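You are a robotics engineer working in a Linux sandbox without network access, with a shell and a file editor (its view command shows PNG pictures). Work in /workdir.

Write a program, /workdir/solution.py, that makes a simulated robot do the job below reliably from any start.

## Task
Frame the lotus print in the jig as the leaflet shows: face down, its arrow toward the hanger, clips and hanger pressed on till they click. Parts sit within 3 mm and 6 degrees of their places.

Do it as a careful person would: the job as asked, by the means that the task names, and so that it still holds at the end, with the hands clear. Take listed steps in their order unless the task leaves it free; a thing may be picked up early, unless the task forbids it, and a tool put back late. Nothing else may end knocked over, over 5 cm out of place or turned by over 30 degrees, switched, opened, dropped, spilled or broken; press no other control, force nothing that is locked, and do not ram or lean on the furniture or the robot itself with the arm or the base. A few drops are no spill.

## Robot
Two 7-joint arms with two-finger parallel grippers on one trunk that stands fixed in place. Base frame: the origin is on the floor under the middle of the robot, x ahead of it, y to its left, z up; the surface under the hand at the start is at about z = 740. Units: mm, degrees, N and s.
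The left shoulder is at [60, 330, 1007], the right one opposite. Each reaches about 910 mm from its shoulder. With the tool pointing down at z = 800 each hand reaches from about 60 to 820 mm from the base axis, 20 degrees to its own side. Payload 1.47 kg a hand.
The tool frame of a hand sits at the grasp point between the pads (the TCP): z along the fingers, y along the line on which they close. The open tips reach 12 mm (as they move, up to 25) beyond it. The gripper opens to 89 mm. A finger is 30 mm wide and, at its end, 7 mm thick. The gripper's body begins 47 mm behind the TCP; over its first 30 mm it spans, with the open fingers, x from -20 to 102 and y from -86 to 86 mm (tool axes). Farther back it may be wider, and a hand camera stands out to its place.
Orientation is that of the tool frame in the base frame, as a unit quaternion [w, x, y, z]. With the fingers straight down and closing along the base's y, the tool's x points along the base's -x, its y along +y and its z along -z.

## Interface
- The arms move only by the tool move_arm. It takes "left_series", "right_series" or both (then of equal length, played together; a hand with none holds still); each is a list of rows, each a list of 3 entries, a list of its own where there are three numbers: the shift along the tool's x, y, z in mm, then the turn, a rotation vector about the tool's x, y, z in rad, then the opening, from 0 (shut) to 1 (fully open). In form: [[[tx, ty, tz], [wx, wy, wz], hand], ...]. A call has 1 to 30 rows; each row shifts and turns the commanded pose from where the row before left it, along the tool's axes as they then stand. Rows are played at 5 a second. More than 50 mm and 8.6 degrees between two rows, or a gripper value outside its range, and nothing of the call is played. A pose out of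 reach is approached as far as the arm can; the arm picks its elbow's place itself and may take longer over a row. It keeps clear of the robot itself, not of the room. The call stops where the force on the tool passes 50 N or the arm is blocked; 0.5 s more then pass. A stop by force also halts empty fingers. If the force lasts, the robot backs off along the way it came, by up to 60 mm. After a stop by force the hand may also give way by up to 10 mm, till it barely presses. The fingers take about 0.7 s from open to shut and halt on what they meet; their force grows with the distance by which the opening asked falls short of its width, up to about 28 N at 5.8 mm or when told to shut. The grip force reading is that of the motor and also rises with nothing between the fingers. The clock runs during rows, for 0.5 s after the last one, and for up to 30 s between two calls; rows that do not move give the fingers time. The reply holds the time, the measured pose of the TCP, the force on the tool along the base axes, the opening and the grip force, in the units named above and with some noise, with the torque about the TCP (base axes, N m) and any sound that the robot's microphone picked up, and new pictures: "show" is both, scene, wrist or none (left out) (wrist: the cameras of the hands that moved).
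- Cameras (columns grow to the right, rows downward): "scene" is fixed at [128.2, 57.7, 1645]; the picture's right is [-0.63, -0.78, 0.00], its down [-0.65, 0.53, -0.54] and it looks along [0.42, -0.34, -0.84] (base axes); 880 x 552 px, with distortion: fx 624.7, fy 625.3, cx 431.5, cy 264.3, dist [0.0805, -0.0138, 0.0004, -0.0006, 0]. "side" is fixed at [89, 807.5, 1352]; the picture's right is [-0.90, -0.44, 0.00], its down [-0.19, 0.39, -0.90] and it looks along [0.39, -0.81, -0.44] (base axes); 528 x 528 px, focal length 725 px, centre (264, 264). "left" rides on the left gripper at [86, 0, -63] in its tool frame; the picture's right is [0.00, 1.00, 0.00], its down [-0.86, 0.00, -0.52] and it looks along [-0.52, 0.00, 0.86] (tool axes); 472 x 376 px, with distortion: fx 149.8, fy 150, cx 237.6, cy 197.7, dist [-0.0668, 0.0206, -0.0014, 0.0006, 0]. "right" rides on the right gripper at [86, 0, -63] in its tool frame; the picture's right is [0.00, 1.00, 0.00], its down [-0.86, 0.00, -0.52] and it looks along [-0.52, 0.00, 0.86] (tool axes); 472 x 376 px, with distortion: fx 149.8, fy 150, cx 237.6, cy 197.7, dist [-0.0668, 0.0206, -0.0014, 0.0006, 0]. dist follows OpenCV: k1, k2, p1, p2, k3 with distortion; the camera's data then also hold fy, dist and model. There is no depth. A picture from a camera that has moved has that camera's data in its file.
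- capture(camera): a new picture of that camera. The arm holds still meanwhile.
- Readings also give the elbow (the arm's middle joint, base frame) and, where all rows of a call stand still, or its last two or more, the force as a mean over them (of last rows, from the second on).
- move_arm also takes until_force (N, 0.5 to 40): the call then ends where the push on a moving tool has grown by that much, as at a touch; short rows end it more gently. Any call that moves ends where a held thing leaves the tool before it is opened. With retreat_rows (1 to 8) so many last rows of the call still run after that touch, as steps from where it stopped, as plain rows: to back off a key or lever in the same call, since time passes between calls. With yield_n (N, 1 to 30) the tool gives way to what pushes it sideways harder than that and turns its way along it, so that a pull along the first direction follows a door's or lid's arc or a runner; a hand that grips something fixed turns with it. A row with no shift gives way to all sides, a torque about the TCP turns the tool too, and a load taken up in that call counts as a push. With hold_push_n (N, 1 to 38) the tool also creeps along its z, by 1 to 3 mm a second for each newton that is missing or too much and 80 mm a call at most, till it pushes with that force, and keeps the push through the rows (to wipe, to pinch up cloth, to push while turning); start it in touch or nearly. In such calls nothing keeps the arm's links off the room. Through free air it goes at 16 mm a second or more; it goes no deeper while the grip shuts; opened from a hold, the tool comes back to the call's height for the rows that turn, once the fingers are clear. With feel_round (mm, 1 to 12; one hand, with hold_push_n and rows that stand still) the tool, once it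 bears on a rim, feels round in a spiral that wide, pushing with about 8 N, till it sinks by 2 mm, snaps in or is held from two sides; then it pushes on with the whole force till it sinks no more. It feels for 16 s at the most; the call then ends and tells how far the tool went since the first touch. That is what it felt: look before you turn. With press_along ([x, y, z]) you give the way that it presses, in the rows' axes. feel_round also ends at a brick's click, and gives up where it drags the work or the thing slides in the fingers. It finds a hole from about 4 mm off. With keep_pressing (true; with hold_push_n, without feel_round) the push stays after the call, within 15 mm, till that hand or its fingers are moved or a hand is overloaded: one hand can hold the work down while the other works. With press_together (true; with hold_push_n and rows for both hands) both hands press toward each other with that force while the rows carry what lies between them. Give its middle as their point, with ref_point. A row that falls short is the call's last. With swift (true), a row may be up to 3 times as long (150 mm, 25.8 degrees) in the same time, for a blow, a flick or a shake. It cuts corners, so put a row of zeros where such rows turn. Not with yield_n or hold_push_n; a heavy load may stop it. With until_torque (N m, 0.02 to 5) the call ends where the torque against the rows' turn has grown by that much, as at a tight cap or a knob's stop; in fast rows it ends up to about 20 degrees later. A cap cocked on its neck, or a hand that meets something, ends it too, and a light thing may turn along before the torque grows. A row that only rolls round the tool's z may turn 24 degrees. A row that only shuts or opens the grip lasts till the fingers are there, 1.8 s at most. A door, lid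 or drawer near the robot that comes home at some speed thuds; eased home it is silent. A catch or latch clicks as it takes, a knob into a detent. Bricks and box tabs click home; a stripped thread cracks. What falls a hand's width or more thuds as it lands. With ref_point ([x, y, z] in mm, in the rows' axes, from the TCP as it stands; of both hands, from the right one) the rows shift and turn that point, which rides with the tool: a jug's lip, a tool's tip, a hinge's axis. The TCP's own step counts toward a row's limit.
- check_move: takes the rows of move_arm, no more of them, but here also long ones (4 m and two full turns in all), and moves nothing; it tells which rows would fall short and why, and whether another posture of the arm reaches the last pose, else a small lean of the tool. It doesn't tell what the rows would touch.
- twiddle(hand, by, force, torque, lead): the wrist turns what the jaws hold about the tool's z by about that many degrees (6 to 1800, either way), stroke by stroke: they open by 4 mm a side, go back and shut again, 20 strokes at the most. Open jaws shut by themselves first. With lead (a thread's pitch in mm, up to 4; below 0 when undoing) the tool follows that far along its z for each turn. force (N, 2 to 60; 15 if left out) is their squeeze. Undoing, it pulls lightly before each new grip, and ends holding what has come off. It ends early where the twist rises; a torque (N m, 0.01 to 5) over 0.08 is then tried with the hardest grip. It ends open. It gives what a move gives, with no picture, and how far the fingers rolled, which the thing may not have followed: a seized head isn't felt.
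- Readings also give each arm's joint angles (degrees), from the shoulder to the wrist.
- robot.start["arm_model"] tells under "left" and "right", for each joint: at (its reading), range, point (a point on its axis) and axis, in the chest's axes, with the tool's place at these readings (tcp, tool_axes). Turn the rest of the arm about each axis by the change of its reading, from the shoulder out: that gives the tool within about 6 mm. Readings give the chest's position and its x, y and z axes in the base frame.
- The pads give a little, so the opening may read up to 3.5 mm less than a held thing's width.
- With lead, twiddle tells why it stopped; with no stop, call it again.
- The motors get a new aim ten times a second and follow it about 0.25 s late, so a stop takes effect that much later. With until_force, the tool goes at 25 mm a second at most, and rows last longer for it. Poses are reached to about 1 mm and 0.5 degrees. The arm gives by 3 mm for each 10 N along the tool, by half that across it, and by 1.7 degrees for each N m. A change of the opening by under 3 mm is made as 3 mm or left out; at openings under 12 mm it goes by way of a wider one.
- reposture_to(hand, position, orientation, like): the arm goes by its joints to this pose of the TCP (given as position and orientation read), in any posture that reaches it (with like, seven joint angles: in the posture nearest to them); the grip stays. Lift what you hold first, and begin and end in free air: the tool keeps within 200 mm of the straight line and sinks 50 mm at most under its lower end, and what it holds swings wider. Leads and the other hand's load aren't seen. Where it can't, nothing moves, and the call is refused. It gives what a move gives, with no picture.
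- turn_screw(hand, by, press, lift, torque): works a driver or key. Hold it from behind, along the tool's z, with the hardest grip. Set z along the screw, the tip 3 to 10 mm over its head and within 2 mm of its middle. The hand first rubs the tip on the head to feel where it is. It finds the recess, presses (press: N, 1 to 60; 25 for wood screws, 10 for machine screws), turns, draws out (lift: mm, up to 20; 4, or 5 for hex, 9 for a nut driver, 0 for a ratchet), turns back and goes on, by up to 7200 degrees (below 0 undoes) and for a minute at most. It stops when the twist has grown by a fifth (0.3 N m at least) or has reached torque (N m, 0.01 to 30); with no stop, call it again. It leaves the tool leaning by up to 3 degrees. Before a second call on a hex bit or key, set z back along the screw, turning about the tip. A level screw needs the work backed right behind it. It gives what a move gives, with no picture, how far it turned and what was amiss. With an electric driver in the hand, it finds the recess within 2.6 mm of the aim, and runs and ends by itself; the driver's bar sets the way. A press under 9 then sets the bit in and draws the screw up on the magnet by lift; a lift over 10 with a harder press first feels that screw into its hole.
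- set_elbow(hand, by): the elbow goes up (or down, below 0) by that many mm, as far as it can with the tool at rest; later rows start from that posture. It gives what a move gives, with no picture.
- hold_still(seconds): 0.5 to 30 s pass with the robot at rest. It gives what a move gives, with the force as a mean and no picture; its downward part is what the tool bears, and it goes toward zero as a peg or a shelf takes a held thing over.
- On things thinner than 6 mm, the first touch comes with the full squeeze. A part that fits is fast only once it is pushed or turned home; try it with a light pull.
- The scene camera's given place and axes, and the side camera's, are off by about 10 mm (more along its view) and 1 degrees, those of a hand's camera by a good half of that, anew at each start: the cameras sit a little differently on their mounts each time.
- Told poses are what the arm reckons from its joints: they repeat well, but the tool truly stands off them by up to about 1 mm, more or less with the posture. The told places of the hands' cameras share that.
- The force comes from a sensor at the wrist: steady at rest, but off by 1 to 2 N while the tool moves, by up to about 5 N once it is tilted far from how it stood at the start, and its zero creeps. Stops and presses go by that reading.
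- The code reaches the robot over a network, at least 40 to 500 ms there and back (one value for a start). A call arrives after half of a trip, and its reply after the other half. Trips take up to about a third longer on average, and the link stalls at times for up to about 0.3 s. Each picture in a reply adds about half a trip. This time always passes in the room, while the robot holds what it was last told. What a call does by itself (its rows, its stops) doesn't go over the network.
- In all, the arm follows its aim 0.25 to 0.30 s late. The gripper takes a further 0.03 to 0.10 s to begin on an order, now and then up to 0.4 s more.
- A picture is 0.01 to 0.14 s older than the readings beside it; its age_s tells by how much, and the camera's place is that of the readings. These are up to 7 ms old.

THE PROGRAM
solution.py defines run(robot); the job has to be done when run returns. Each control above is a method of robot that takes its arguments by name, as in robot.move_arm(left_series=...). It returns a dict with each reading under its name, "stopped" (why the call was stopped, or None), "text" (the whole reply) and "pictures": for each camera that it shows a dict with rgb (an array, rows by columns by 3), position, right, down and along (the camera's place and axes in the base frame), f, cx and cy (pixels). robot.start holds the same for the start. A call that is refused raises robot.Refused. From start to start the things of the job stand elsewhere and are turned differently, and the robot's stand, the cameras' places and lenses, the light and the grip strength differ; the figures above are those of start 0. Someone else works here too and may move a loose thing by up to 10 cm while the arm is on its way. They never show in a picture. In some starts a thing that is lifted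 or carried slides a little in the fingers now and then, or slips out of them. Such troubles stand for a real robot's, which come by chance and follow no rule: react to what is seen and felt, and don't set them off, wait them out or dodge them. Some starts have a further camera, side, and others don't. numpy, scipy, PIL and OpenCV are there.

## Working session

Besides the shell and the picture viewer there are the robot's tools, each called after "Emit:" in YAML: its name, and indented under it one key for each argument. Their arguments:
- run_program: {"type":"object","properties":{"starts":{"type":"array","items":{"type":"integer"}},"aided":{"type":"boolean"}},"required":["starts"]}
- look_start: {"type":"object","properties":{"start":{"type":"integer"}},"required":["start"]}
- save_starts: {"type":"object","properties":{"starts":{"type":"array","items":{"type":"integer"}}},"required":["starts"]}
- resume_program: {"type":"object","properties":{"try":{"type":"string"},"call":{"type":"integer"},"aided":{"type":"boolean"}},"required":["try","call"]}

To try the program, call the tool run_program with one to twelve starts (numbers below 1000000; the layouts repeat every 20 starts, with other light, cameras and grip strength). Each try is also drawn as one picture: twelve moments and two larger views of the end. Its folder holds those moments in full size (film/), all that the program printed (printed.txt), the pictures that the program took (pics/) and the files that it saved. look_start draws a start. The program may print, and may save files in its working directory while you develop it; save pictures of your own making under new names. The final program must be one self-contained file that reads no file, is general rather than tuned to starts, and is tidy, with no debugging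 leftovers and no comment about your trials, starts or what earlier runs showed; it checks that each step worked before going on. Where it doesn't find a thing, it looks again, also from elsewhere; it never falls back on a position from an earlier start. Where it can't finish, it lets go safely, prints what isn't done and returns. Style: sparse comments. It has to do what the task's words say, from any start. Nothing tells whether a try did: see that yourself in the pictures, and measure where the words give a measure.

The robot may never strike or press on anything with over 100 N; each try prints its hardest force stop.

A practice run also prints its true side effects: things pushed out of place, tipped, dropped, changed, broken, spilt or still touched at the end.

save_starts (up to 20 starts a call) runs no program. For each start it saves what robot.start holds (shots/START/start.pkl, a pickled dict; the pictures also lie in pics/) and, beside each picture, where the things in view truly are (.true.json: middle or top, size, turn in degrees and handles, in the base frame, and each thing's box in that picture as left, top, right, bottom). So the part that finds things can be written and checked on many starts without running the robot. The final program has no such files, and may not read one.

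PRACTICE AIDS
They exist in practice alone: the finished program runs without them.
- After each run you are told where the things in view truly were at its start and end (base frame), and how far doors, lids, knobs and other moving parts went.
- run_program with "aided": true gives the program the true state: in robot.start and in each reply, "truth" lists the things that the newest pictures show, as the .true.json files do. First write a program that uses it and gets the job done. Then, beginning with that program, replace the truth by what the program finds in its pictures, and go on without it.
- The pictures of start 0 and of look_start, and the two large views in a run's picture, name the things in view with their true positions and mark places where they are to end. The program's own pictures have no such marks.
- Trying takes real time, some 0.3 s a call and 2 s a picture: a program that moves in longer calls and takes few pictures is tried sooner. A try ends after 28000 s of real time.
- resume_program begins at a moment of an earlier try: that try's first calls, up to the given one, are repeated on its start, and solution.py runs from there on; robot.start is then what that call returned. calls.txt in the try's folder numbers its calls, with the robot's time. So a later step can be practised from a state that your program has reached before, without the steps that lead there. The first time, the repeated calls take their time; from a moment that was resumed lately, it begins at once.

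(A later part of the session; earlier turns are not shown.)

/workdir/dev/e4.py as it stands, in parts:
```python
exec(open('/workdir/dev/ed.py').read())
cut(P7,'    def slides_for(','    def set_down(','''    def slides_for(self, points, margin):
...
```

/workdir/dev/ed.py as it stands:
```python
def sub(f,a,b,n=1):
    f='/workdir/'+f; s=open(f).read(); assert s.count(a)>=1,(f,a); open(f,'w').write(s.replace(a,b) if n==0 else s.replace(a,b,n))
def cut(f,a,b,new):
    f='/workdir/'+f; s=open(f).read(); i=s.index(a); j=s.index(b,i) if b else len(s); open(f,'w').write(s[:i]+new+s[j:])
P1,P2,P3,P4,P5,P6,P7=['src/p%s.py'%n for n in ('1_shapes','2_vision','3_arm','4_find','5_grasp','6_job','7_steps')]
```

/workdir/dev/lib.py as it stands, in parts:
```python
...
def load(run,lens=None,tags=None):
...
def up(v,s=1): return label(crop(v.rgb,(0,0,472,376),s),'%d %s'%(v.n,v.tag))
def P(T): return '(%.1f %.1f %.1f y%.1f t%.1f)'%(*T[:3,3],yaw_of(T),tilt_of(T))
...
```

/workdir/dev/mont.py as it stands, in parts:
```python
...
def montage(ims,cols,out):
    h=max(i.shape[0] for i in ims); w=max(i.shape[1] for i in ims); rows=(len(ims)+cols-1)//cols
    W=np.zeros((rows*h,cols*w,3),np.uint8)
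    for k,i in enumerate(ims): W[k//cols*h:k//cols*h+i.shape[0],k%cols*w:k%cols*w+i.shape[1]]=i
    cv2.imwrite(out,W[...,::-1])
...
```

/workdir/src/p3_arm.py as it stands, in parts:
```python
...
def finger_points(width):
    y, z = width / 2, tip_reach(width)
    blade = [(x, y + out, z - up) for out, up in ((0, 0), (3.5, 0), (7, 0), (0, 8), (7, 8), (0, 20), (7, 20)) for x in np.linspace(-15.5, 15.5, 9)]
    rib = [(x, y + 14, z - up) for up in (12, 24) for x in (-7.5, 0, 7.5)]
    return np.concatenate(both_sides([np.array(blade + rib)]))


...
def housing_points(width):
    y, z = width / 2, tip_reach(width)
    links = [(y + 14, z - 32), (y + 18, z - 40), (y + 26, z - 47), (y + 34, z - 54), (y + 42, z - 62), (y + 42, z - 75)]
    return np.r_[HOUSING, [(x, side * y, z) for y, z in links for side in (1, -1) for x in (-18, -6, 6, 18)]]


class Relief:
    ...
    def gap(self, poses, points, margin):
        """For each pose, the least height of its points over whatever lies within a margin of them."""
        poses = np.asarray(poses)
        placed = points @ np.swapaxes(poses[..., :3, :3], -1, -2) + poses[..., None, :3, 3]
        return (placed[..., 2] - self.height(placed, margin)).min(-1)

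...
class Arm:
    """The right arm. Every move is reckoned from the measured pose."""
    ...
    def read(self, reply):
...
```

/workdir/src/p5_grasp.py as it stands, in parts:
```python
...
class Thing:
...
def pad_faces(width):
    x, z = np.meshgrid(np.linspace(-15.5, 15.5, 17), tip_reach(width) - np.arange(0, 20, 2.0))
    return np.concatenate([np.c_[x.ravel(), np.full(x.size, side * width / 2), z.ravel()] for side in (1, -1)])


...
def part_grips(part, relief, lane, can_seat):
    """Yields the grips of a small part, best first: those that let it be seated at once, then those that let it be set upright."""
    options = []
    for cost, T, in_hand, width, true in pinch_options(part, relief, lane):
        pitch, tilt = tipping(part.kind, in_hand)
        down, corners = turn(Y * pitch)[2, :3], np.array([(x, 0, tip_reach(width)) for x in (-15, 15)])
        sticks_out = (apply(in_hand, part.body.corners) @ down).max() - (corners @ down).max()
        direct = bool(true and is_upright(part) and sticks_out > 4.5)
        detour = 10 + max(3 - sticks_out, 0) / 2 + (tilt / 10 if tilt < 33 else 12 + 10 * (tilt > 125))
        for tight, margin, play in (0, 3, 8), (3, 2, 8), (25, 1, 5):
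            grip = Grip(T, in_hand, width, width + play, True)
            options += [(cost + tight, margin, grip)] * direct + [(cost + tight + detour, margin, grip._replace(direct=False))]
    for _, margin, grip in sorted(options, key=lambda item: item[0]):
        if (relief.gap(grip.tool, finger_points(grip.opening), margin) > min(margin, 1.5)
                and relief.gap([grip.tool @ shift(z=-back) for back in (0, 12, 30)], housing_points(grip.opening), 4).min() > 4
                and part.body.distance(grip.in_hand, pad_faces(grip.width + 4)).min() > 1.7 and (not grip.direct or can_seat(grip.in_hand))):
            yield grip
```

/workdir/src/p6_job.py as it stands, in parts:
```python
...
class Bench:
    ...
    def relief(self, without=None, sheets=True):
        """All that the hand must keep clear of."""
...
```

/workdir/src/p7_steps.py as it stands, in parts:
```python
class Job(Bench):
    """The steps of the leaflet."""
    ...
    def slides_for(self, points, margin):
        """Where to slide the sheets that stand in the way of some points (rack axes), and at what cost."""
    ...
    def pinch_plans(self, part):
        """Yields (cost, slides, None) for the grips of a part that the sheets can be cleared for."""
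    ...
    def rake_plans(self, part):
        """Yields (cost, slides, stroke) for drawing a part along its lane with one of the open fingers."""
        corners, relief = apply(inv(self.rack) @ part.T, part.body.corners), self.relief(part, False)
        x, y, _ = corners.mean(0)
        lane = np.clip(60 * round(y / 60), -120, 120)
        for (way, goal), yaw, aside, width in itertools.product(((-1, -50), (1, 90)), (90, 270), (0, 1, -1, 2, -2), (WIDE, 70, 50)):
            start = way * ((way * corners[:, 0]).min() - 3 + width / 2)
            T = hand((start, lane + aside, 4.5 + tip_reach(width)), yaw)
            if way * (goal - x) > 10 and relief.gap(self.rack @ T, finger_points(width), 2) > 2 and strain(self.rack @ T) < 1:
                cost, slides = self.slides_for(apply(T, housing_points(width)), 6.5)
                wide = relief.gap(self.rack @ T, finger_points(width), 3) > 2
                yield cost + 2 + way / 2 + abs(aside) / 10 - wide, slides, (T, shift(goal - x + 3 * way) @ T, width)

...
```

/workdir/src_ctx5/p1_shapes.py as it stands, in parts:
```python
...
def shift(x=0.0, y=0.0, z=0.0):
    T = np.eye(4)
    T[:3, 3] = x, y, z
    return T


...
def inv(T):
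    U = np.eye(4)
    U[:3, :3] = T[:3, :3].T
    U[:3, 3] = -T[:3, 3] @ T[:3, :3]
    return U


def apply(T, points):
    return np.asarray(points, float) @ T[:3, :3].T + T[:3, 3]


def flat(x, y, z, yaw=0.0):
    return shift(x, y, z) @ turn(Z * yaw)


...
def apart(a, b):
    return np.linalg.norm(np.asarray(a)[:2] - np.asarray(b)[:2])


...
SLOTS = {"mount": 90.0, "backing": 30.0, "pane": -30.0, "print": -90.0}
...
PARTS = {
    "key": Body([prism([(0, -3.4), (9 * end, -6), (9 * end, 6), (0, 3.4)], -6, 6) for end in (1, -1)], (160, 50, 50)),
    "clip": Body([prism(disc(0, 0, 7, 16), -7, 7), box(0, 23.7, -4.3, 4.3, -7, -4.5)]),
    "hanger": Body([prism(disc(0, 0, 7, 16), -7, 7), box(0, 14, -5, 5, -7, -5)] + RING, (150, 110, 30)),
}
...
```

```bash
cd /workdir && cat src/p4_find.py; cat dev/dbg.py; cat dev/lg.sh dev/mv.sh; cat dev/lib.py
```

```text
def ramp(value, low, high):
    return np.clip((value - low) / (high - low), 0, 1)


def top_view(views, colour_test, points, scene=(), unseen=0.0):
    return pooled([view.sample(colour_test(*chroma(view.image)), points, scene) for view in views], unseen)


def rough_mount(views):
    """Shift of the camera on its mount, from where the dark open fingers stand in the pictures."""
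    lightest = np.log(np.max([view.rgb.max(2) for view in views], 0) + 10.0).astype(np.float32)
    view, T = views[0], inv(MOUNT)
    points, uv, normals = view.outline(view.pads, T, [(view.knuckles, T)], 6)
    across = np.arange(-20, 21, 1.6)
    shifts = np.array(list(itertools.product(across, across, np.arange(-32, 33, 1.6))))
    uv = view.pixels(apply(T, points) - shifts[:, None]).astype(np.float32)
    outer, inner = (cv2.remap(lightest, *(uv + s * normals.astype(np.float32)).transpose(2, 0, 1), cv2.INTER_LINEAR,
                              borderMode=cv2.BORDER_REPLICATE) for s in (2.5, -2.5))
    return shifts[np.minimum(outer - inner, 0.6).mean(1).argmax()]


def rough_jig(views):
    points = grid(shift(z=TABLE + JIG_FLOOR / 2), (220, 860), (-620, 140), 2.5)
    a = pooled([view.sample(chroma(view.image)[0], points) for view in views], np.nan)
    layer = np.nan_to_num(ramp(-a, *-np.nanpercentile(a, (35, 5))), nan=0.3)
    outline = np.array(rect(-136.9, 136.9, -111.5, 111.5))
    best = match_outline(layer, points, outline, range(-30, 31, 3))[0][1]
    score, T = match_outline(layer, points, outline, yaw_of(best) + np.arange(-2, 2.1))[0]
    return T @ shift(z=JIG_FLOOR / 2) if score > 0.55 else None


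def nearby(T, reach):
    """A pose, then others round it, as starts for a fit."""
    return [T] + [T @ shift(*(reach * np.array(d))) for d in ((1, 1), (-1, -1), (1, -1), (-1, 1), (2, 0), (-2, 0), (0, 2), (0, -2))]


def fit_camera_and_jig(views):
    """Finds the camera's mount, its colour gain and the jig together; returns the jig, or None."""
    lens, offset = views[0].lens, rough_mount([view for view in views if view.width > WIDE - 4])
    lens["told"][:3, 3] = np.mean([(inv(view.reading) @ view.told)[:3, 3] for view in views], 0)
    lens["mount"] = MOUNT @ shift(*offset)
    rough = rough_jig(views)

    def model(x, view):
        C = inv(nudge(MOUNT, x))
        T = C @ inv(view.tool) @ nudge(jig, x[6:])
        return [(JIG_BASE, T), (JIG_BLOCKS, T), (view.pads, C), (view.knuckles, C)]

    for jig in nearby(rough, 2.5) if rough is not None else ():
        x = np.r_[offset, np.zeros(9)]
        for radii, spacing in ((6, 5, 4), 8), ((3, 2, 1.5, 1.2), 4):
            x, share, _ = fit(views, model, [8, 8, 12, 1, 1, 1, 5, 5, 3, 0.02, 0.02, 2], (), radii, spacing, x, passive=1)
        log('calibrate', x, share)  #dbg
        if min(share[0], share[2]) > 0.75:
            lens["mount"], jig = nudge(MOUNT, x), nudge(jig, x[6:])
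            table = grid(jig @ shift(z=-JIG_FLOOR), (150, 185), (-110, 110), 4)
            colour = np.nanmedian([view.sample(view.rgb, table) for view in views], axis=(0, 1, 2))
            lens["gain"] = (np.array([130, 150, 153]) / colour).astype(np.float32)
            return jig
    return None


def fit_jig(views, jig, scene, radii):
    return fit_pose(views, [JIG_BASE, JIG_BLOCKS], jig, [4, 4, 0.01, 0.01, 0.01, 2], scene, radii=radii, spacing=4)


def is_bar(a, b, light):
    return ramp(a, 0.15, 0.3) * ramp(b, 0.1, 0.25)


def bar_outline(half):
    return np.array([(-half, 0), (half, 0), (half - 31, 31), (31 - half, 31)]) - (0, 15)


def fit_bar(views, body, T, scene=(), radii=(5, 3, 2, 1.5, 1.2)):
    return fit_pose(views, [body], T, [5, 5, 1, 1, 0.3, 3], scene, radii=radii, spacing=3)


def find_bars(views, jig, halves):
    """The loose bars beside the jig, as (half length, pose), of those that are wanted."""
    points = grid(shift(*jig[:2, 3], jig[2, 3] - JIG_FLOOR + BOARD_HEIGHT + 10), (-290, 330), (40, 620), 2)
    layer = top_view(views, is_bar, points)
    layer[JIG_BASE.distance(jig @ shift(z=-6), points * (1, 1, 0) + Z * (jig[2, 3] - 12)) < 4] = 0
    found, halves = [], list(halves)
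    for _ in range(len(halves) + 2):
        if not halves:
            break
        best = match_outline(layer, points, bar_outline(SHORT), range(-40, 41, 4))[0][1]
        band = (abs(apply(inv(best), points)[..., :2]) < (170, 26)).all(-1)
        tries = []
        for half in set(halves):
            guess = match_outline(layer * band, points, bar_outline(half), yaw_of(best) + np.arange(-3, 3.1))[0][1]
            for flip in 0, 180:
                T, share, _ = fit_bar(views, BARS[half], guess @ flat(0, 0, -10, flip) @ shift(y=-15), [(BARS[h], U) for h, U in found])
                tries.append((share, half, T))
        share, half, T = max(tries, key=lambda item: item[0] + 0.06 * (item[1] == LONG))
        layer[(abs(apply(inv(T), points)[..., :2] - (0, 16)) < (half + 8, 21)).all(-1)] = 0
        log('bar', half, P(T), np.round([t[0] for t in tries], 2))  #dbg
        if share > 0.75:
            found.append((half, T))
            halves.remove(half)
    return found


def find_fallen_bar(views, bar, others, ground, scene):
    """Pose of a bar that may have come down anyhow near its last place, or None."""
    half = bar.body.corners[:, 0].max()
    points = grid(shift(*bar.middle[:2], TABLE + 26), (-240, 240), (-240, 240), 2)
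    layer = top_view(views, is_bar, points)
    for other in others:
        layer[other.body.distance(other.T, points * (1, 1, 0) + Z * other.middle[2]) < 4] = 0.3
    foot, tries = grid(shift(), (12 - half, half - 11), (2, 31), 4).reshape(-1, 3), []
    for _, rough in match_outline(layer, points, bar_outline(half), range(0, 360, 4))[:3]:
        for flip in 0, 180:
            T = ground.resting(rough @ turn(Z * flip) @ shift(y=-15), foot)
            tries.append(fit_pose(views, [bar.body], T, [6, 6, 5, 8, 3, 3], scene, radii=(7, 5, 3, 2, 1.5, 1.2), spacing=3))
    T, share, _ = max(tries, key=lambda item: item[1])
    log('fallen bar', P(T), np.round([t[1] for t in tries], 2))  #dbg
    return T if share > 0.6 else None


def pin_contrast(views, T):
    """How much the middle of a short bar stands out from its grain."""
    points = grid(T @ shift(0, PIN_INSET, BAR_HEIGHT + 3.5), (-14, 14.5), (-2.5, 3), 1)
    contrast = []
    for view in views:
        patch = view.sample(view.image, points)
        contrast.append(np.linalg.norm(patch - np.median(patch, 0), axis=2)[11:18].max())
    return np.nansum(contrast) / max(np.isfinite(contrast).sum(), 1)


def find_pin(view, foot, scene):
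    """Where a brass pin stands near a point on a bar, or None."""
    points = grid(shift(*foot + 2.2 * Z), (-8, 8.1), (-8, 8.1), 0.25)
    patch = view.sample(view.image, points, scene)
    if np.isnan(patch).mean() > 0.5:
        return None
    yellow = np.nan_to_num(patch / np.nanmedian(patch, (0, 1)) @ (0.5, 0.5, -1)).astype(np.float32)
    layer = (cv2.GaussianBlur(yellow, (0, 0), 6) - cv2.GaussianBlur(yellow, (0, 0), 14))[8:-8, 8:-8]
    points = points[8:-8, 8:-8] - 2.2 * Z
    near = np.linalg.norm(points - points[np.unravel_index(layer.argmax(), layer.shape)], axis=-1) < 3
    log('pin', layer.max())  #dbg
    return np.average(points[near], 0, np.maximum(layer - 0.8 * layer.max(), 0)[near]) if layer.max() > 0.08 else None


def find_pocket(view, T, scene):
    """Pose of a key's pocket that is about at T, or None."""
    fits = [fit_pose([view], [POCKET], start, [1.5, 1.5, 0.05, 0.01, 0.01, 0.5], scene, radii=(2.5, 2, 1.5, 1.2), spacing=1.5) for start in nearby(T, 1.2)]
    T, share, tried = max(fits, key=lambda item: item[1])
    log('pocket', share, tried)  #dbg
    return T if share > 0.55 and tried > 15 else None


def likeliest_spot(centre, dabs, bottom):
    """Where a hole near a centre is most likely hit, given earlier dabs (x, y, height); under bottom they were hits."""
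    spots = grid(shift(), (-6, 6), (-4, 4), 0.1)[..., :2]
    belief = sum(weight * np.exp(-0.5 * (((spots - centre) / spread) ** 2).sum(-1)) for weight, spread in ((17, (0.6, 0.5)), (1, (1.8, 1.1))))
    for x, y, z in dabs:
        off = np.linalg.norm(spots - (x, y), axis=-1)
        hit, near = 0.9 * ramp(-off, -0.7, -0.3), ramp(-off, -1.1, -0.7)
        dipped = ramp(np.percentile(np.array(dabs)[:, 2], 70) - z, 0.2, 0.45)
        belief *= hit + 0.002 if z < bottom else (1 - hit) * (dipped * (0.25 + near) + (1 - dipped) * (1 - 0.5 * near))
    return spots[np.unravel_index(cv2.GaussianBlur(belief, (0, 0), 3.5).argmax(), belief.shape)]


def sheet_pose(rack, name, slid=0.0):
    return rack @ shift(SHEET_X + slid, SLOTS[name])


def fit_rack(views, rack, sheets, scene=(), radii=(7, 5, 3, 2, 1.5, 1.2)):
    """Refits the rack; sheets tells how far each sheet in it has been slid along its rails."""
    opaque = [name for name in sheets if name != "pane"]

    def model(x, view):
        T = view.seen(nudge(rack, x))
        return [(PLATE, T)] + [(SHEETS[name], sheet_pose(T, name, sheets[name] + slid) @ turn(X * lean))
                               for name, (slid, lean) in zip(opaque, x[6:].reshape(-1, 2))]

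    x, share, tried = fit(views, model, [6, 6, 0.01, 0.01, 0.01, 3] + [0.5, 1.5] * len(opaque), scene, radii, 4)
    return nudge(rack, x), share @ tried / max(tried.sum(), 1), tried.sum()


def room_behind(views, rack, name, scene):
    """How far a sheet can slide back over table that is seen to be bare."""
    points = grid(rack @ shift(0, SLOTS[name], -PLATE_HEIGHT), (176, 262), (-10, 11), 2)
    bare = top_view(views, lambda a, b, light: ramp(-a, 0.04, 0.1), points, scene).mean(1) > 0.5
    return min(173 + 2 * np.r_[bare, False].argmin() - SHEET_X - SHEET_HALF, 88)


def find_rack(views, jig, sheets):
    points = grid(shift(*jig[:2, 3], jig[2, 3] - JIG_FLOOR + PLATE_HEIGHT), (-330, 360), (-600, -40), 3)
    layers = [view.sample(ramp(chroma(view.image)[0], -0.09, -0.03), points) for view in views]
    layer = np.nan_to_num(np.fmin.reduce(layers), nan=0.3)
    layer[JIG_BASE.distance(jig, points) < 2] = 0
    outline = np.array(rect(-159, 159, -124, 124))
    best = match_outline(layer, points, outline, range(-30, 31, 3), 15)[0][1]
    for start in nearby(best, 6):
        rack, share, _ = fit_rack(views, start, sheets)
        log('rack', P(start), P(rack), share)  #dbg
        if share > 0.6:
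            return rack
    return None


def is_clip(a, b, light):
    darker = cv2.morphologyEx(light, cv2.MORPH_BLACKHAT, np.ones((31, 31)))
    return ramp(darker, 0.12, 0.4) * ramp(-light, -4.75, -4.35) * ramp(a, -0.15, -0.1) * ramp(-a - b, -0.5, -0.25)


LOOKS = {"key": lambda a, b, light: ramp(a - 0.6 * np.maximum(b, 0), 0.15, 0.45), "clip": is_clip,
         "hanger": lambda a, b, light: ramp(b - 0.6 * a, 0.3, 0.6) * ramp(b - 1.8 * a, -0.05, 0.1)}


def part_middle(kind):
    return np.array([{"key": 0.0, "clip": 5.0, "hanger": 8.0}[kind], 0.0, 0.0])


def spot_parts(views, kind, points, scene):
    """Places on the ground points where the views agree on this kind's colour, as (strength, point), best first."""
    layers = []
    for view in views:
        weight = np.linalg.norm(points - view.camera[:3, 3], axis=-1) ** -1.5 * 200 ** 1.5
        layers.append((view.sample(LOOKS[kind](*chroma(view.image)), points, scene), weight))
    total = sum(np.nan_to_num(layer) * weight for layer, weight in layers)
    layer = (total / (0.15 + sum(np.isfinite(layer) * weight for layer, weight in layers))).astype(np.float32)
    step = np.linalg.norm(points[1, 0, :2] - points[0, 0, :2])
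    layer = cv2.GaussianBlur(layer, (0, 0), 3 / step) - 0.6 * cv2.GaussianBlur(layer, (0, 0), 12 / step)
    found = []
    while len(found) < 8 and layer.max() > 0.15:
        at = np.unravel_index(layer.argmax(), layer.shape)
        found.append((float(layer[at]), points[at]))
        layer[np.linalg.norm((points - points[at])[..., :2], axis=-1) < (13 if kind == "key" else 19)] = 0
    return found


def attitudes(kind):
    """The ways in which a small part may lie, as (rotation, how unusual that is)."""
    if kind == "key":
        level = [(0, 0), (90, 0), (0, 90)]
        tipped = [(30, 0), (60, 0)] + [(roll, 25) for roll in range(0, 180, 30)] + [(roll, 55) for roll in range(0, 180, 45)]
    else:
        level = [(0, 0), (180, 0), (90, 0), (-90, 0)]
        tipped = [(0, 22), (0, -22), (180, 35), (180, -25), (0, -75), (0, 75)]
        tipped += [(side * roll, pitch) for side in (1, -1) for roll, pitch in ((90, 28), (90, -28), (45, 0), (135, 0))]
    return [(turn(Z * yaw) @ turn(Y * pitch) @ turn(X * roll), odd)
            for odd, ways in ((0, level), (1, tipped)) for roll, pitch in ways
            for yaw in range(0, 180 if kind == "key" and not odd else 360, 20 if odd else 12)]


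class Patch:
    """The piece of a picture round a point, as evidence per pixel for a small part of one kind."""

    def __init__(self, view, kind, point, scene):
        self.view, self.body = view, PARTS[kind]
        distance = np.linalg.norm(point - view.camera[:3, 3])
        self.size = int(np.ptp(view.project(point + 26 * np.r_[np.eye(3), -np.eye(3)]), axis=0).max()) + 1
        self.slack = self.size // 4
        self.corner = view.project(point).round() - self.size // 2
        uv = self.corner + np.stack(np.meshgrid(*[np.arange(-self.slack, self.size + self.slack)] * 2), -1)
        a, b, light = chroma(view.image)
        feature = {"key": a, "clip": -light, "hanger": b}[kind]
        slope = np.array(np.gradient(feature))
        slope /= np.sqrt((slope ** 2).sum(0) + 0.05 ** 2)
        layer = 2 * LOOKS[kind](a, b, light) - 1 - 3 * (np.gradient(slope[0], axis=0) + np.gradient(slope[1], axis=1))
        layer = cv2.remap(np.where(view.blind(2), 0, layer).astype(np.float32), *uv.astype(np.float32).transpose(2, 0, 1), cv2.INTER_NEAREST)
        rays = view.rays(uv[::2, ::2])
        hidden = np.min([body.depth(view.seen(T), rays) for body, T in scene] + [np.full(len(rays), np.inf)], 0) < distance - 10
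        hidden = cv2.resize(hidden.reshape(len(uv[::2]), -1).astype(np.uint8), layer.shape, interpolation=cv2.INTER_NEAREST)
        self.layer = layer * (cv2.dilate(hidden, np.ones((3, 3))) == 0)
        self.to_camera = inv(view.camera)

    def silhouette(self, T):
        mask = np.zeros((3 * self.size,) * 2, np.uint8)
        uv = (((self.view.pixels(apply(self.to_camera @ T, self.body.corners)) - self.corner) * 3 + 1) * 8).astype(np.int32)
        for corners in np.split(uv, np.cumsum([len(V) for V in self.body.prisms])[:-1]):
            cv2.fillConvexPoly(mask, cv2.convexHull(corners), 255, shift=3)
        return cv2.resize(mask, (self.size,) * 2, interpolation=cv2.INTER_AREA).astype(np.float32) / 255

    def evidence(self, T):
        """Evidence for pose T, and the most that its size allows."""
        mask = self.silhouette(T)
        return np.array([(mask * self.layer[self.slack:-self.slack, self.slack:-self.slack]).sum(), mask.sum()])


def find_part(views, kind, point, scene, ground):
    """Pose of a small part near a point, and how sure that is (about 1 and up for a real one)."""
    views = [view for view in views if view.shows(point, scene)]
    views = sorted(views, key=lambda view: np.linalg.norm(view.camera[:3, 3] - point))[:4]
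    patches = [Patch(view, kind, point, scene) for view in views]
    if not patches:
        return None, 0.0
    across = np.arange(-11, 11.1)
    shifts = np.array(list(itertools.product(across, across, (-4.5, -1.5, 1.5, 4.5)))).reshape(len(across), -1, 3)
    moved = [(view.project(point + shifts) - view.project(point) + patch.slack).astype(np.float32) for view, patch in zip(views, patches)]
    tries = []
    for R, odd in attitudes(kind):
        T = shift(*point) @ R @ shift(*-part_middle(kind))
        score = sum(cv2.remap(cv2.matchTemplate(patch.layer, patch.silhouette(T), cv2.TM_CCORR), uv[..., 0], uv[..., 1], cv2.INTER_LINEAR)
                    for patch, uv in zip(patches, moved))
        tries.append((score.max() * (1 - 0.01 * odd), odd, shift(*shifts.reshape(-1, 3)[score.argmax()]) @ T))
    tries.sort(key=lambda item: -item[0])
    results = []
    for _, odd, T in [item for item in tries if item[1]][:5] + [item for item in tries if not item[1]][:4]:
        for spread in (10, 10), (0.01, 8 if kind != "key" and abs(T[2, 2]) < 0.5 else 0.01):
            U = fit_lying(views, kind, T, scene, spread)
            evidence, area = np.array([patch.evidence(U) for patch in patches]).T
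            points = apply(U, WIRES[kind])
            gap = min((points[:, 2] - ground.height(points, 1)).min(), 8)
            usual = not odd and spread[0] < 1
            results.append((evidence.sum() * (1 + 0.03 * usual - 0.03 * np.clip(gap - 1.5, 0, 6)), evidence / (area + 1), U))
            if odd:
                break
    _, sure, T = max(results, key=lambda item: item[0])
    middle = T[:3, 3]
    gap = apply(T, WIRES[kind])[:, 2].min() - ground.height(middle)
    sight = middle - np.mean([view.camera[:3, 3] for view in views], 0)
    T = shift(*-sight / sight[2] * (gap if abs(gap) < 3.7 else 1)) @ T
    log('part', kind, P(T), sure, gap)  #dbg
    return T, float(np.sort(sure)[len(sure) // 3])


def fit_lying(views, kind, T, scene, spread):
    """Edge fit of a small part that turns freely about the vertical, and by the spreads about its level axes."""
    level = flat(*T[:3, 3], yaw_of(T))

    def place(x):
        return nudge(level, x) @ inv(level) @ T

    x, _, _ = fit(views, lambda x, view: [(PARTS[kind], view.seen(place(x)))], [3, 3, 3, *spread, 12], scene, (3, 2, 1.5), 2)
    return place(x)
import pickle, time, traceback, os
np.set_printoptions(suppress=True, linewidth=200, precision=2)
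class D: tag=''; n=0; calls=0; f=None; t0=time.time(); robot=None; truth={}
def log(*a):
    if D.f is None: D.f=open('log.txt','w')
    print('[c%d p%d]'%(D.calls,D.n),*[round(float(v),2) if isinstance(v,(float,np.floating)) else v for v in a],file=D.f,flush=True)
def P(T): return '(%.1f %.1f %.1f y%.1f t%.1f)'%(*T[:3,3],yaw_of(T),tilt_of(T))
class Spy:
    def __init__(s,robot):
        s._r=robot; s.start=robot.start; s.Refused=robot.Refused; D.cf=open('moves.txt','w')
    def __getattr__(s,name):
        f=getattr(s._r,name)
        def g(**kw):
            t=time.time(); D.calls+=1; r=f(**kw)
            if 'right_position' in r:
                o={k:v for k,v in kw.items() if not k.endswith('series')}
                extra={k:v for k,v in r.items() if not k.startswith(('left','right','chest')) and k not in('text','pictures','truth','stopped','time_s')}
                print(D.calls,name,len(kw.get('right_series',[])),o,'t',r['time_s'],r['right_position'],'w',r['right_grip_width'],r['right_finger_force'],'F',r['right_ft_force'],'M',r['right_moment'],'J',np.round(r['right_joint angles']).astype(int),'E',np.round(r['right_elbow']).astype(int),'STOP '+str(r['stopped']) if r['stopped'] else '',extra or '','%.1fs'%(time.time()-t),file=D.cf,flush=True)
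            if D.calls==3 or 'click' in r.get('text','') or kw.get('feel_round'): print('   TEXT',[l for l in r['text'].splitlines() if not l.startswith(('left','right','chest','truth'))][:6] if D.calls>3 else '',file=D.cf,flush=True)
            if r.get('truth'): D.truth=r['truth']
            return r
        return g
_vi=View.__init__
def _view_init(self,picture,reading,width,lens):
    _vi(self,picture,reading,width,lens); self.n=D.n
    os.makedirs('views',exist_ok=True); pickle.dump((dict(picture),width,D.tag,D.truth,reading,_state()),open('views/%03d.pkl'%D.n,'wb')); D.n+=1
View.__init__=_view_init

D.job=None
def _state():
    j=D.job
    if j is None: return None
    f=lambda t:(t.kind,t.T.copy(),None if t.in_hand is None else t.in_hand.copy())
    import inspect
    return dict(jig=j.jig,rack=j.rack,board=j.board,lens=dict(j.arm.lens),standing=dict(j.standing),room=dict(j.room),loose=[f(t) for t in j.loose],seated={k:(t.kind,s) for k,(t,s) in j.seated.items()},held=f(j.arm.held) if j.arm.held else None,stack=[q.function for q in inspect.stack(0)[2:9]][::-1])
_ji=Bench.__init__
def _job_init(self,robot):
    cv2.setNumThreads(1); _ji(self,Spy(robot)); D.job=self
Bench.__init__=_job_init

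_play=Arm.play
def _play2(self,poses,settle=0,look=False,**o):
    poses=list(poses); r=_play(self,poses,settle,look,**o)
    if poses and not self.reply['stopped']: print('   ERR',D.calls,settle,(self.pose-poses[-1])[:3,3].round(2),rotvec_of(inv(poses[-1])@self.pose).round(2),file=D.cf)
    return r
Arm.play=_play2
def ckpt(job,name):
    st=_state(); st['calls']=D.calls+getattr(D,'base',0); st['asked']=job.arm.asked
    os.makedirs('ckpt',exist_ok=True); pickle.dump(st,open('ckpt/%s.pkl'%name.replace(' ','_'),'wb')); log('CKPT',name,st['calls'])
def _thing(k,T=None,ih=None):
    t=Thing(k,PARTS[k] if k in PARTS else SHEETS[k] if k in SHEETS else BARS[LONG if k=='long bar' else SHORT],T); t.in_hand=ih; return t
def restore(job,path):
    st=pickle.load(open(path,'rb')); job.jig,job.rack,job.board,job.standing=st['jig'],st['rack'],st['board'],st['standing']
    job.room=st['room']; job.arm.lens.update(st['lens']); job.loose=[_thing(*a) for a in st['loose']]; job.seated={k:(_thing(kind,job.jig@s),s) for k,(kind,s) in st['seated'].items()}
    job.arm.asked=st['asked']; D.base=st['calls']
def truth(*names):
    T=D.truth['things'] if isinstance(D.truth,dict) else D.truth
    return [(t['name'],t['centre'],t['yaw'],t['tilt']) for t in T if any(n in t['name'] for n in names)]
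#!/bin/bash
# usage: lg.sh run start [n] [exclude]
grep -v "\] part \|\] bar [0-9]\|~~~\|^    \|^ *^" /workdir/runs/$1_start$2/log.txt | grep -v "${4:-zzzz}" | sed 's/  */ /g; s/File "solution.py", //' | tail -${3:-30} | cut -c1-${W:-190}
#!/bin/bash
# usage: mv.sh run start from to
awk -v a=$3 -v b=${4:-99999} '/^[0-9]/{n=$1} n>=a && n<=b && !/ERR/' /workdir/runs/$1_start$2/moves.txt | sed "s/move_arm //; s/  */ /g; s/'until_force': /uf/; s/'show': 'wrist'/pic/; s/'swift': True/sw/; s/STOP stopped in /STOP /; s/(right hand): //; s/the force on the tool changed by as much as was asked.*/touch/; s/, / /g" | cut -c1-${W:-230}
import glob,pickle,sys,time,json,os
for _f in sorted(glob.glob('/workdir/src/p*.py')): exec(compile(open(_f).read(),_f,'exec'))
from mont import montage,crop
np.set_printoptions(suppress=True,linewidth=170,precision=2)
def overlay(v,items,box=None,s=4,col=(0,255,255),cam=False,gamma=1,creases=False,others=()):
    items=items if cam else [(b,v.seen(T)) for b,T in items]
    oth=[(b,v.seen(T)) for b,T in others]
    pts=[v.outline(b,T,items[:i]+items[i+1:]+oth,1.2,creases)[1] for i,(b,T) in enumerate(items)]
    pts=np.concatenate(pts) if pts else np.zeros((0,2))
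    x0,y0,x1,y1=box if box is not None else (0,0,472,376)
    x0=min(max(x0,0),460);y0=min(max(y0,0),366); x1=max(x1,x0+5); y1=max(y1,y0+5)
    im=cv2.resize((255*(v.image.clip(0,255)/255.)**gamma).astype(np.uint8)[y0:y1,x0:x1],None,fx=s,fy=s,interpolation=cv2.INTER_CUBIC)
    for a,b in (pts-[x0,y0]+0.5)*s-0.5:
        if 0<=b<im.shape[0]-1 and 0<=a<im.shape[1]-1: im[int(round(b)),int(round(a))]=col
    return np.ascontiguousarray(im[::-1,::-1])
def around(v,p,r):
    a,b=v.project(np.array(p,float)).astype(int); return (a-r,b-r,a+r,b+r)
def label(im,t,y=12):
    im=np.ascontiguousarray(im); cv2.putText(im,str(t),(2,y),0,0.45,(255,255,0),1); return im
def load(run,lens=None,tags=None):
    lens0=lens; lens=lens or newlens(); out=[]
    for f in sorted(glob.glob(glob.glob('/workdir/runs/'+run)[0]+'/views/*.pkl')):
        p,w,tag,truth,*more=pickle.load(open(f,'rb'))
        if tags and not tag.startswith(tuple(tags)): continue
        v=View(p,more[0] if more else None,w,lens)
        if not more: v.reading=v.told@inv(shift(-1.9,0,3.7)@MOUNT if run.endswith('t13') else MOUNT)
        v.state=more[1] if len(more)>1 else None
        if v.state: v.lens=v.state['lens'] if lens0 is None else lens; tag=tag+'/'.join(v.state['stack'][-5:-1])
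        v.tag=tag; v.truth=truth; v.n=int(os.path.basename(f)[:3]); out.append(v)
    return out
def up(v,s=1): return label(crop(v.rgb,(0,0,472,376),s),'%d %s'%(v.n,v.tag))
def P(T): return '(%.1f %.1f %.1f y%.1f t%.1f)'%(*T[:3,3],yaw_of(T),tilt_of(T))
def log(*a): print(*[round(float(v),2) if isinstance(v,(float,np.floating)) else v for v in a])
def tr(v,n): return [t for t in v.truth if n in t['name']]
cv2.setNumThreads(1)
def newlens(): return {'told':MOUNT.copy(),'mount':MOUNT,'gain':np.ones(3,np.float32)}
def scatter(sets,xr,yr,n=420,step=(0.2,0.2)):
    im=np.full((n,n,3),255,np.uint8); px=lambda x:int((x-xr[0])/(xr[1]-xr[0])*n); py=lambda y:int(n-(y-yr[0])/(yr[1]-yr[0])*n)
    for x in np.arange(xr[0],xr[1],step[0]): cv2.line(im,(px(x),0),(px(x),n),(220,)*3); cv2.putText(im,'%.3g'%round(x,3),(px(x),n-3),0,0.35,(0,0,0))
    for y in np.arange(yr[0],yr[1],step[1]): cv2.line(im,(0,py(y)),(n,py(y)),(220,)*3); cv2.putText(im,'%.3g'%round(y,3),(0,py(y)),0,0.35,(0,0,0))
    for Q,col in sets:
        for x,y in Q:
            if 0<=px(x)<n and 0<=py(y)<n: im[py(y),px(x)]=col
    return im
```

```bash
cd /workdir && python3 - <<'E'
exec(open('dev/ed.py').read())
sub(P7,"""                cost, slides = self.slides_for(apply(T, housing_points(width)), 6.5)
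                wide = relief.gap(self.rack @ T, finger_points(width), 3) > 2
                yield cost + 2 + way / 2 + abs(aside) / 10 - wide, slides, (T, shift(goal - x + 3 * way) @ T, width)""",
"""                end = shift(goal - x + 3 * way) @ T
                cost, slides = self.slides_for(np.concatenate([apply(U, housing_points(width)) for U in (T, end)]), 6.5)
                wide = relief.gap(self.rack @ T, finger_points(width), 3) > 2
                yield cost + 2 + way / 2 + abs(aside) / 10 - wide, slides, (T, end, width)""")
E
cat dev/t51.py; cd dev; timeout 500 python3 t51.py 2>&1 | cut -c1-220
```

```text
exec(open('lib.py').read())
lay=pickle.load(open('layouts.pkl','rb'))
log=lambda *a:0
for n,(rack,jig,items) in lay.items():
    j=Job.__new__(Job); j.arm=Arm.__new__(Arm); j.arm.held=None; j.arm.failed=[]
    j.jig,j.rack,j.board,j.standing,j.seated=flat(*jig[1][:2],752,jig[2]+90),rack,None,dict.fromkeys(SLOTS,0.),{}
    j.board=flat(500,100,746)
    j.loose=[Thing('key',PARTS['key'],flat(*i[1],i[2])) for i in items if 'key' in i[0]]+[Thing('clip',PARTS['clip'],flat(*i[1],i[2]+90)@shift(-8.5)) for i in items if 'clip' in i[0]]
    j.room=dict(zip(SLOTS,np.minimum(88,{1:(50,50,105,105),8:(78,76,72,105),9:(60,60,105,105),17:(60,60,105,105),15:(72,100,105,105),6:(74,68,105,105)}.get(n,(105,)*4))))
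    j.slide_sheet=lambda name,goal:(j.standing.__setitem__(name,goal),out.append((name,round(goal))))
    keys=[k for k in j.loose if k.kind=='key']
    g=lambda k: next(part_grips(k,j.relief(k),rack[:3,0],lambda ih:True),None)
    t0=time.time()
    def rake(part,a,b,w): part.T=shift(*(rack@b-rack@a)[:2,3])@part.T; out.append(('rake',P(a),round(b[0,3]),w))
    j.rake=rake; j.slide_sheet=lambda name,goal,lean:(j.standing.__setitem__(name,goal),out.append((name,round(goal))))
    for _ in range(9):
        if not keys: break
        k=next((k for k in keys if g(k)),None); out=[]
        if k is None:
            ps={id(k):apply(inv(rack),k.middle).round() for k in keys}
            k=next((k for k in keys if j.make_room(k)),None)
            if k is None: print(n,'NONE',[apply(inv(rack),k.middle).round() for k in keys]); break
            G=g(k); print(n,round(rack[0,3]),ps[id(k)],out,G and (G[2:],round(yaw_and_lean(G.tool)[0]),yaw_and_lean(G.tool)[1].round()),round(time.time()-t0))
            if not G: continue
        keys.remove(k); j.loose.remove(k)
0 558 [33. 56.  6.] [('mount', 88), ('backing', 88), ('rake', '(2.4 60.0 16.7 y90.0 t180.0)', -84, 88.8)] ((18, 26, True), -70, array([0., 0., 0.])) 2
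1 508 [ 19. -52.   6.] [('pane', 79), ('print', 79), ('rake', '(-13.0 -61.0 16.7 y-90.0 t180.0)', -85, 88.8)] ((18, 26, True), 89, array([0., 0., 0.])) 3
3 530 [40. 59.  6.] [('mount', 88), ('backing', 88), ('rake', '(7.7 60.0 16.7 y90.0 t180.0)', -86, 88.8)] ((18, 26, True), 17, array([  0., -12.,   0.])) 2
5 558 [-36. -60.   6.] [('pane', 26), ('print', 26), ('rake', '(-66.6 -60.0 16.7 y-90.0 t180.0)', -84, 88.8)] ((18, 26, True), 137, array([ 9., -0., -0.])) 3
6 558 [-4.  8.  6.] [('backing', 57), ('pane', 57), ('print', 31), ('rake', '(-35.4 0.0 16.7 y-90.0 t180.0)', -85, 88.8)] ((18, 26, True), 98, array([0., 0., 0.])) 3
7 508 [ 6. 62.  6.] [('mount', 68), ('backing', 68), ('rake', '(-24.5 60.0 16.7 y90.0 t180.0)', -84, 88.8)] ((12, 20, True), -135, array([0., 0., 0.])) 2
7 508 [52. 62.  6.] [('mount', -120), ('backing', -120), ('rake', '(86.1 60.0 16.7 y90.0 t180.0)', 127, 88.8)] ((15.5, 20.5, False), -90, array([0., 0., 0.])) 3
8 558 [-25.   4.   6.] [('backing', 68), ('pane', 72)] ((12, 20, True), 51, array([ 9., -0., -0.])) 2
9 450 [-39.  67.   6.] [('mount', 22), ('backing', 22), ('rake', '(-70.6 60.0 16.7 y-90.0 t180.0)', -85, 88.8)] ((18, 26, True), 23, array([0., 0., 0.])) 3
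12 492 [-49.  60.   6.] [('mount', 44)] ((18, 26, True), -57, array([ -0., -24.,  -0.])) 3
12 492 [11.  6.  6.] [('backing', 82), ('pane', 82), ('rake', '(-10.4 0.0 23.1 y90.0 t180.0)', -75, 70)] ((18, 26, True), -74, array([0., 0., 0.])) 4
13 458 [64. 68.  6.] [('mount', -110), ('backing', -110), ('rake', '(96.0 60.0 16.7 y90.0 t180.0)', 125, 88.8)] ((19.5, 27.5, False), -90, array([0., 0., 0.])) 2
14 558 [-31. -60.   6.] [('pane', 31), ('print', 31), ('rake', '(-61.5 -60.0 16.7 y-90.0 t180.0)', -84, 88.8)] ((18, 26, True), 135, array([ 9.,  0., -0.])) 3
15 508 [63. 64.  6.] [('mount', -108), ('backing', -108), ('rake', '(97.9 60.0 16.7 y90.0 t180.0)', 128, 88.8)] ((14.5, 22.5, False), -90, array([0., 0., 0.])) 2
16 608 [-6. 67.  6.] [('mount', 56), ('backing', 56), ('rake', '(-36.3 60.0 16.7 y90.0 t180.0)', -84, 88.8)] ((12, 20, True), -144, array([0., 0., 0.])) 2
17 614 [-12. -53.   6.] [('pane', 67), ('print', 67), ('rake', '(-25.2 -60.0 27.2 y-90.0 t180.0)', -66, 50)] ((18, 26, True), 158, array([0., 0., 0.])) 2
18 458 [75. 67.  6.] [('mount', -99), ('backing', -99), ('rake', '(106.7 60.0 16.7 y90.0 t180.0)', 124, 88.8)] None 2
18 NONE [array([93., 67.,  6.])]
19 506 [-13.   6.   6.] [('backing', 78), ('pane', 50)] ((18, 26, True), 0, array([0., 0., 0.])) 2
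```

```bash
cd /workdir/dev && cat > t52.py <<'E'
exec(open('lib.py').read())
lay=pickle.load(open('layouts.pkl','rb'))
n=18
rack,jig,items=lay[n]
j=Job.__new__(Job); j.arm=Arm.__new__(Arm); j.arm.held=None; j.arm.failed=[]
j.jig,j.rack,j.board,j.standing,j.seated=flat(*jig[1][:2],752,jig[2]+90),rack,None,dict.fromkeys(SLOTS,0.),{}
j.board=flat(500,100,746)
j.loose=[Thing('key',PARTS['key'],flat(*i[1],i[2])) for i in items if 'key' in i[0]]+[Thing('clip',PARTS['clip'],flat(*i[1],i[2]+90)@shift(-8.5)) for i in items if 'clip' in i[0]]
j.room=dict(zip(SLOTS,[88]*4))
for t in j.loose: print(t.kind,P(inv(rack)@t.T))
k=min([t for t in j.loose if t.kind=='key'],key=lambda t:apart(apply(inv(rack),t.middle),(75,67)))
print([ (round(c,1),s) for c,s,_ in j.pinch_plans(k)][:8])
print(sorted([ (round(c,1),s,P(st[0]),P(st[1]),st[2]) for c,s,st in j.rake_plans(k)],key=lambda p:p[0])[:8])
for dy in (0,-2,-4,-7):
  k2=Thing('key',PARTS['key'],shift(*rack[:3,1]*dy)@k.T)
  print(dy,next(part_grips(k2,j.relief(k,False),rack[:3,0],lambda ih:False),[0,0,None])[2:])
E
python3 t52.py | cut -c1-400
```

```text
key (-167.7 2.0 2.0 y-1.0 t0.0)
key (-84.7 150.0 -2.0 y-4.0 t0.0)
key (-66.7 59.0 6.0 y22.0 t0.0)
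key (75.3 67.0 6.0 y56.0 t0.0)
clip (-169.4 123.5 -1.0 y85.0 t0.0)
clip (-142.1 70.5 7.0 y10.0 t0.0)
clip (-131.4 -7.5 7.0 y92.0 t0.0)
[]
[(np.float64(5.5), {'mount': np.float64(-99.05696156656695), 'backing': np.float64(-99.05696156656698)}, '(106.7 60.0 16.7 y90.0 t180.0)', '(124.4 60.0 16.7 y90.0 t180.0)', 88.8), (np.float64(5.7), {'mount': np.float64(-108.45696156656696), 'backing': np.float64(-108.45696156656696)}, '(97.3 60.0 23.1 y90.0 t180.0)', '(115.0 60.0 23.1 y90.0 t180.0)', 70), (np.float64(5.9), {'mount': np.float64(-11
0 [None]
-2 (20.5, 25.5, False)
-4 (20.5, 28.5, False)
-7 [None]
```

```bash
cd /workdir && python3 - <<'E'
exec(open('dev/ed.py').read())
sub(P5,"pad_faces(grip.width + 4)).min() > 1.7","pad_faces(grip.width + 4)).min() > 1.3")
E
cd dev; cat mont.py; cat > t53.py <<'E'
exec(open('lib.py').read())
for r in '012_start24','012_start50':
    V=load(r)
    print(r,[(v.n,v.tag.split('/')[-3:]) for v in V if 'sheet' in v.tag or v.n>=V[-1].n-1])
E
python3 t53.py
```

```text
import sys,pickle,numpy as np,cv2
def montage(ims,cols,out):
    h=max(i.shape[0] for i in ims); w=max(i.shape[1] for i in ims); rows=(len(ims)+cols-1)//cols
    W=np.zeros((rows*h,cols*w,3),np.uint8)
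    for k,i in enumerate(ims): W[k//cols*h:k//cols*h+i.shape[0],k%cols*w:k%cols*w+i.shape[1]]=i
    cv2.imwrite(out,W[...,::-1])
def crop(rgb,box,s,flip=True):
    x0,y0,x1,y1=box; a=rgb[y0:y1,x0:x1]
    a=cv2.resize(a,None,fx=s,fy=s,interpolation=cv2.INTER_CUBIC)
    return np.ascontiguousarray(a[::-1,::-1]) if flip else a
def ortho(c,x0,x1,y0,y1,z,s,grid=10):
    xs=np.arange(x1,x0,-1/s); ys=np.arange(y1,y0,-1/s)
    P=np.stack(np.broadcast_arrays(xs[:,None],ys[None],np.array(z,float)),-1); uv=c.project(P).astype(np.float32)
    im=cv2.remap(c.rgb,uv[...,0],uv[...,1],cv2.INTER_CUBIC)
    if grid:
        for x in np.arange(np.ceil(x0/grid)*grid,x1,grid):
            for y in np.arange(np.ceil(y0/grid)*grid,y1,grid):
                cv2.circle(im,(int(round((y1-y)*s)),int(round((x1-x)*s))),1,(255,255,0),-1)
            cv2.putText(im,'%d'%x,(0,int((x1-x)*s)+4),0,0.35,(255,0,255),1)
        for y in np.arange(np.ceil(y0/grid/2)*grid*2,y1,grid*2): cv2.putText(im,'%d'%y,(int((y1-y)*s)-12,10),0,0.35,(255,0,255),1)
    return im
012_start24 [(57, ['grip_sheet', 'travel', '_play2']), (58, ['hover', 'travel', '_play2']), (59, ['see', 'travel', '_play2']), (60, ['grip_sheet', 'travel', '_play2']), (61, ['hover', 'travel', '_play2']), (62, ['see', 'travel', '_play2']), (63, ['grip_sheet', 'travel', '_play2']), (64, ['hover', 'travel', '_play2']), (65, ['see', 'travel', '_play2']), (66, ['grip_sheet', 'travel', '_play2']), (67, ['hover', 'travel', '_play2']), (68, ['see', 'travel', '_play2']), (131, ['_run_code', '<module>', 'run']), (132, ['rise', 'move', '_play2'])]
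012_start50 [(75, ['grip_sheet', 'travel', '_play2']), (76, ['hover', 'travel', '_play2']), (77, ['see', 'travel', '_play2']), (78, ['grip_sheet', 'travel', '_play2']), (79, ['hover', 'travel', '_play2']), (80, ['see', 'travel', '_play2']), (81, ['grip_sheet', 'travel', '_play2']), (82, ['hover', 'travel', '_play2']), (83, ['see', 'travel', '_play2']), (84, ['grip_sheet', 'travel', '_play2']), (85, ['_run_code', '<module>', 'run']), (86, ['rise', 'move', '_play2'])]
```

```bash
cd /workdir/dev; cat > t53.py <<'E'
exec(open('lib.py').read())
V=load('012_start24'); W=load('012_start50')
montage([up(V[i]) for i in (57,58,59,62,65)]+[up(W[86])],3,'/tmp/a.png')
E
python3 t53.py
```

```text
(no output)
```

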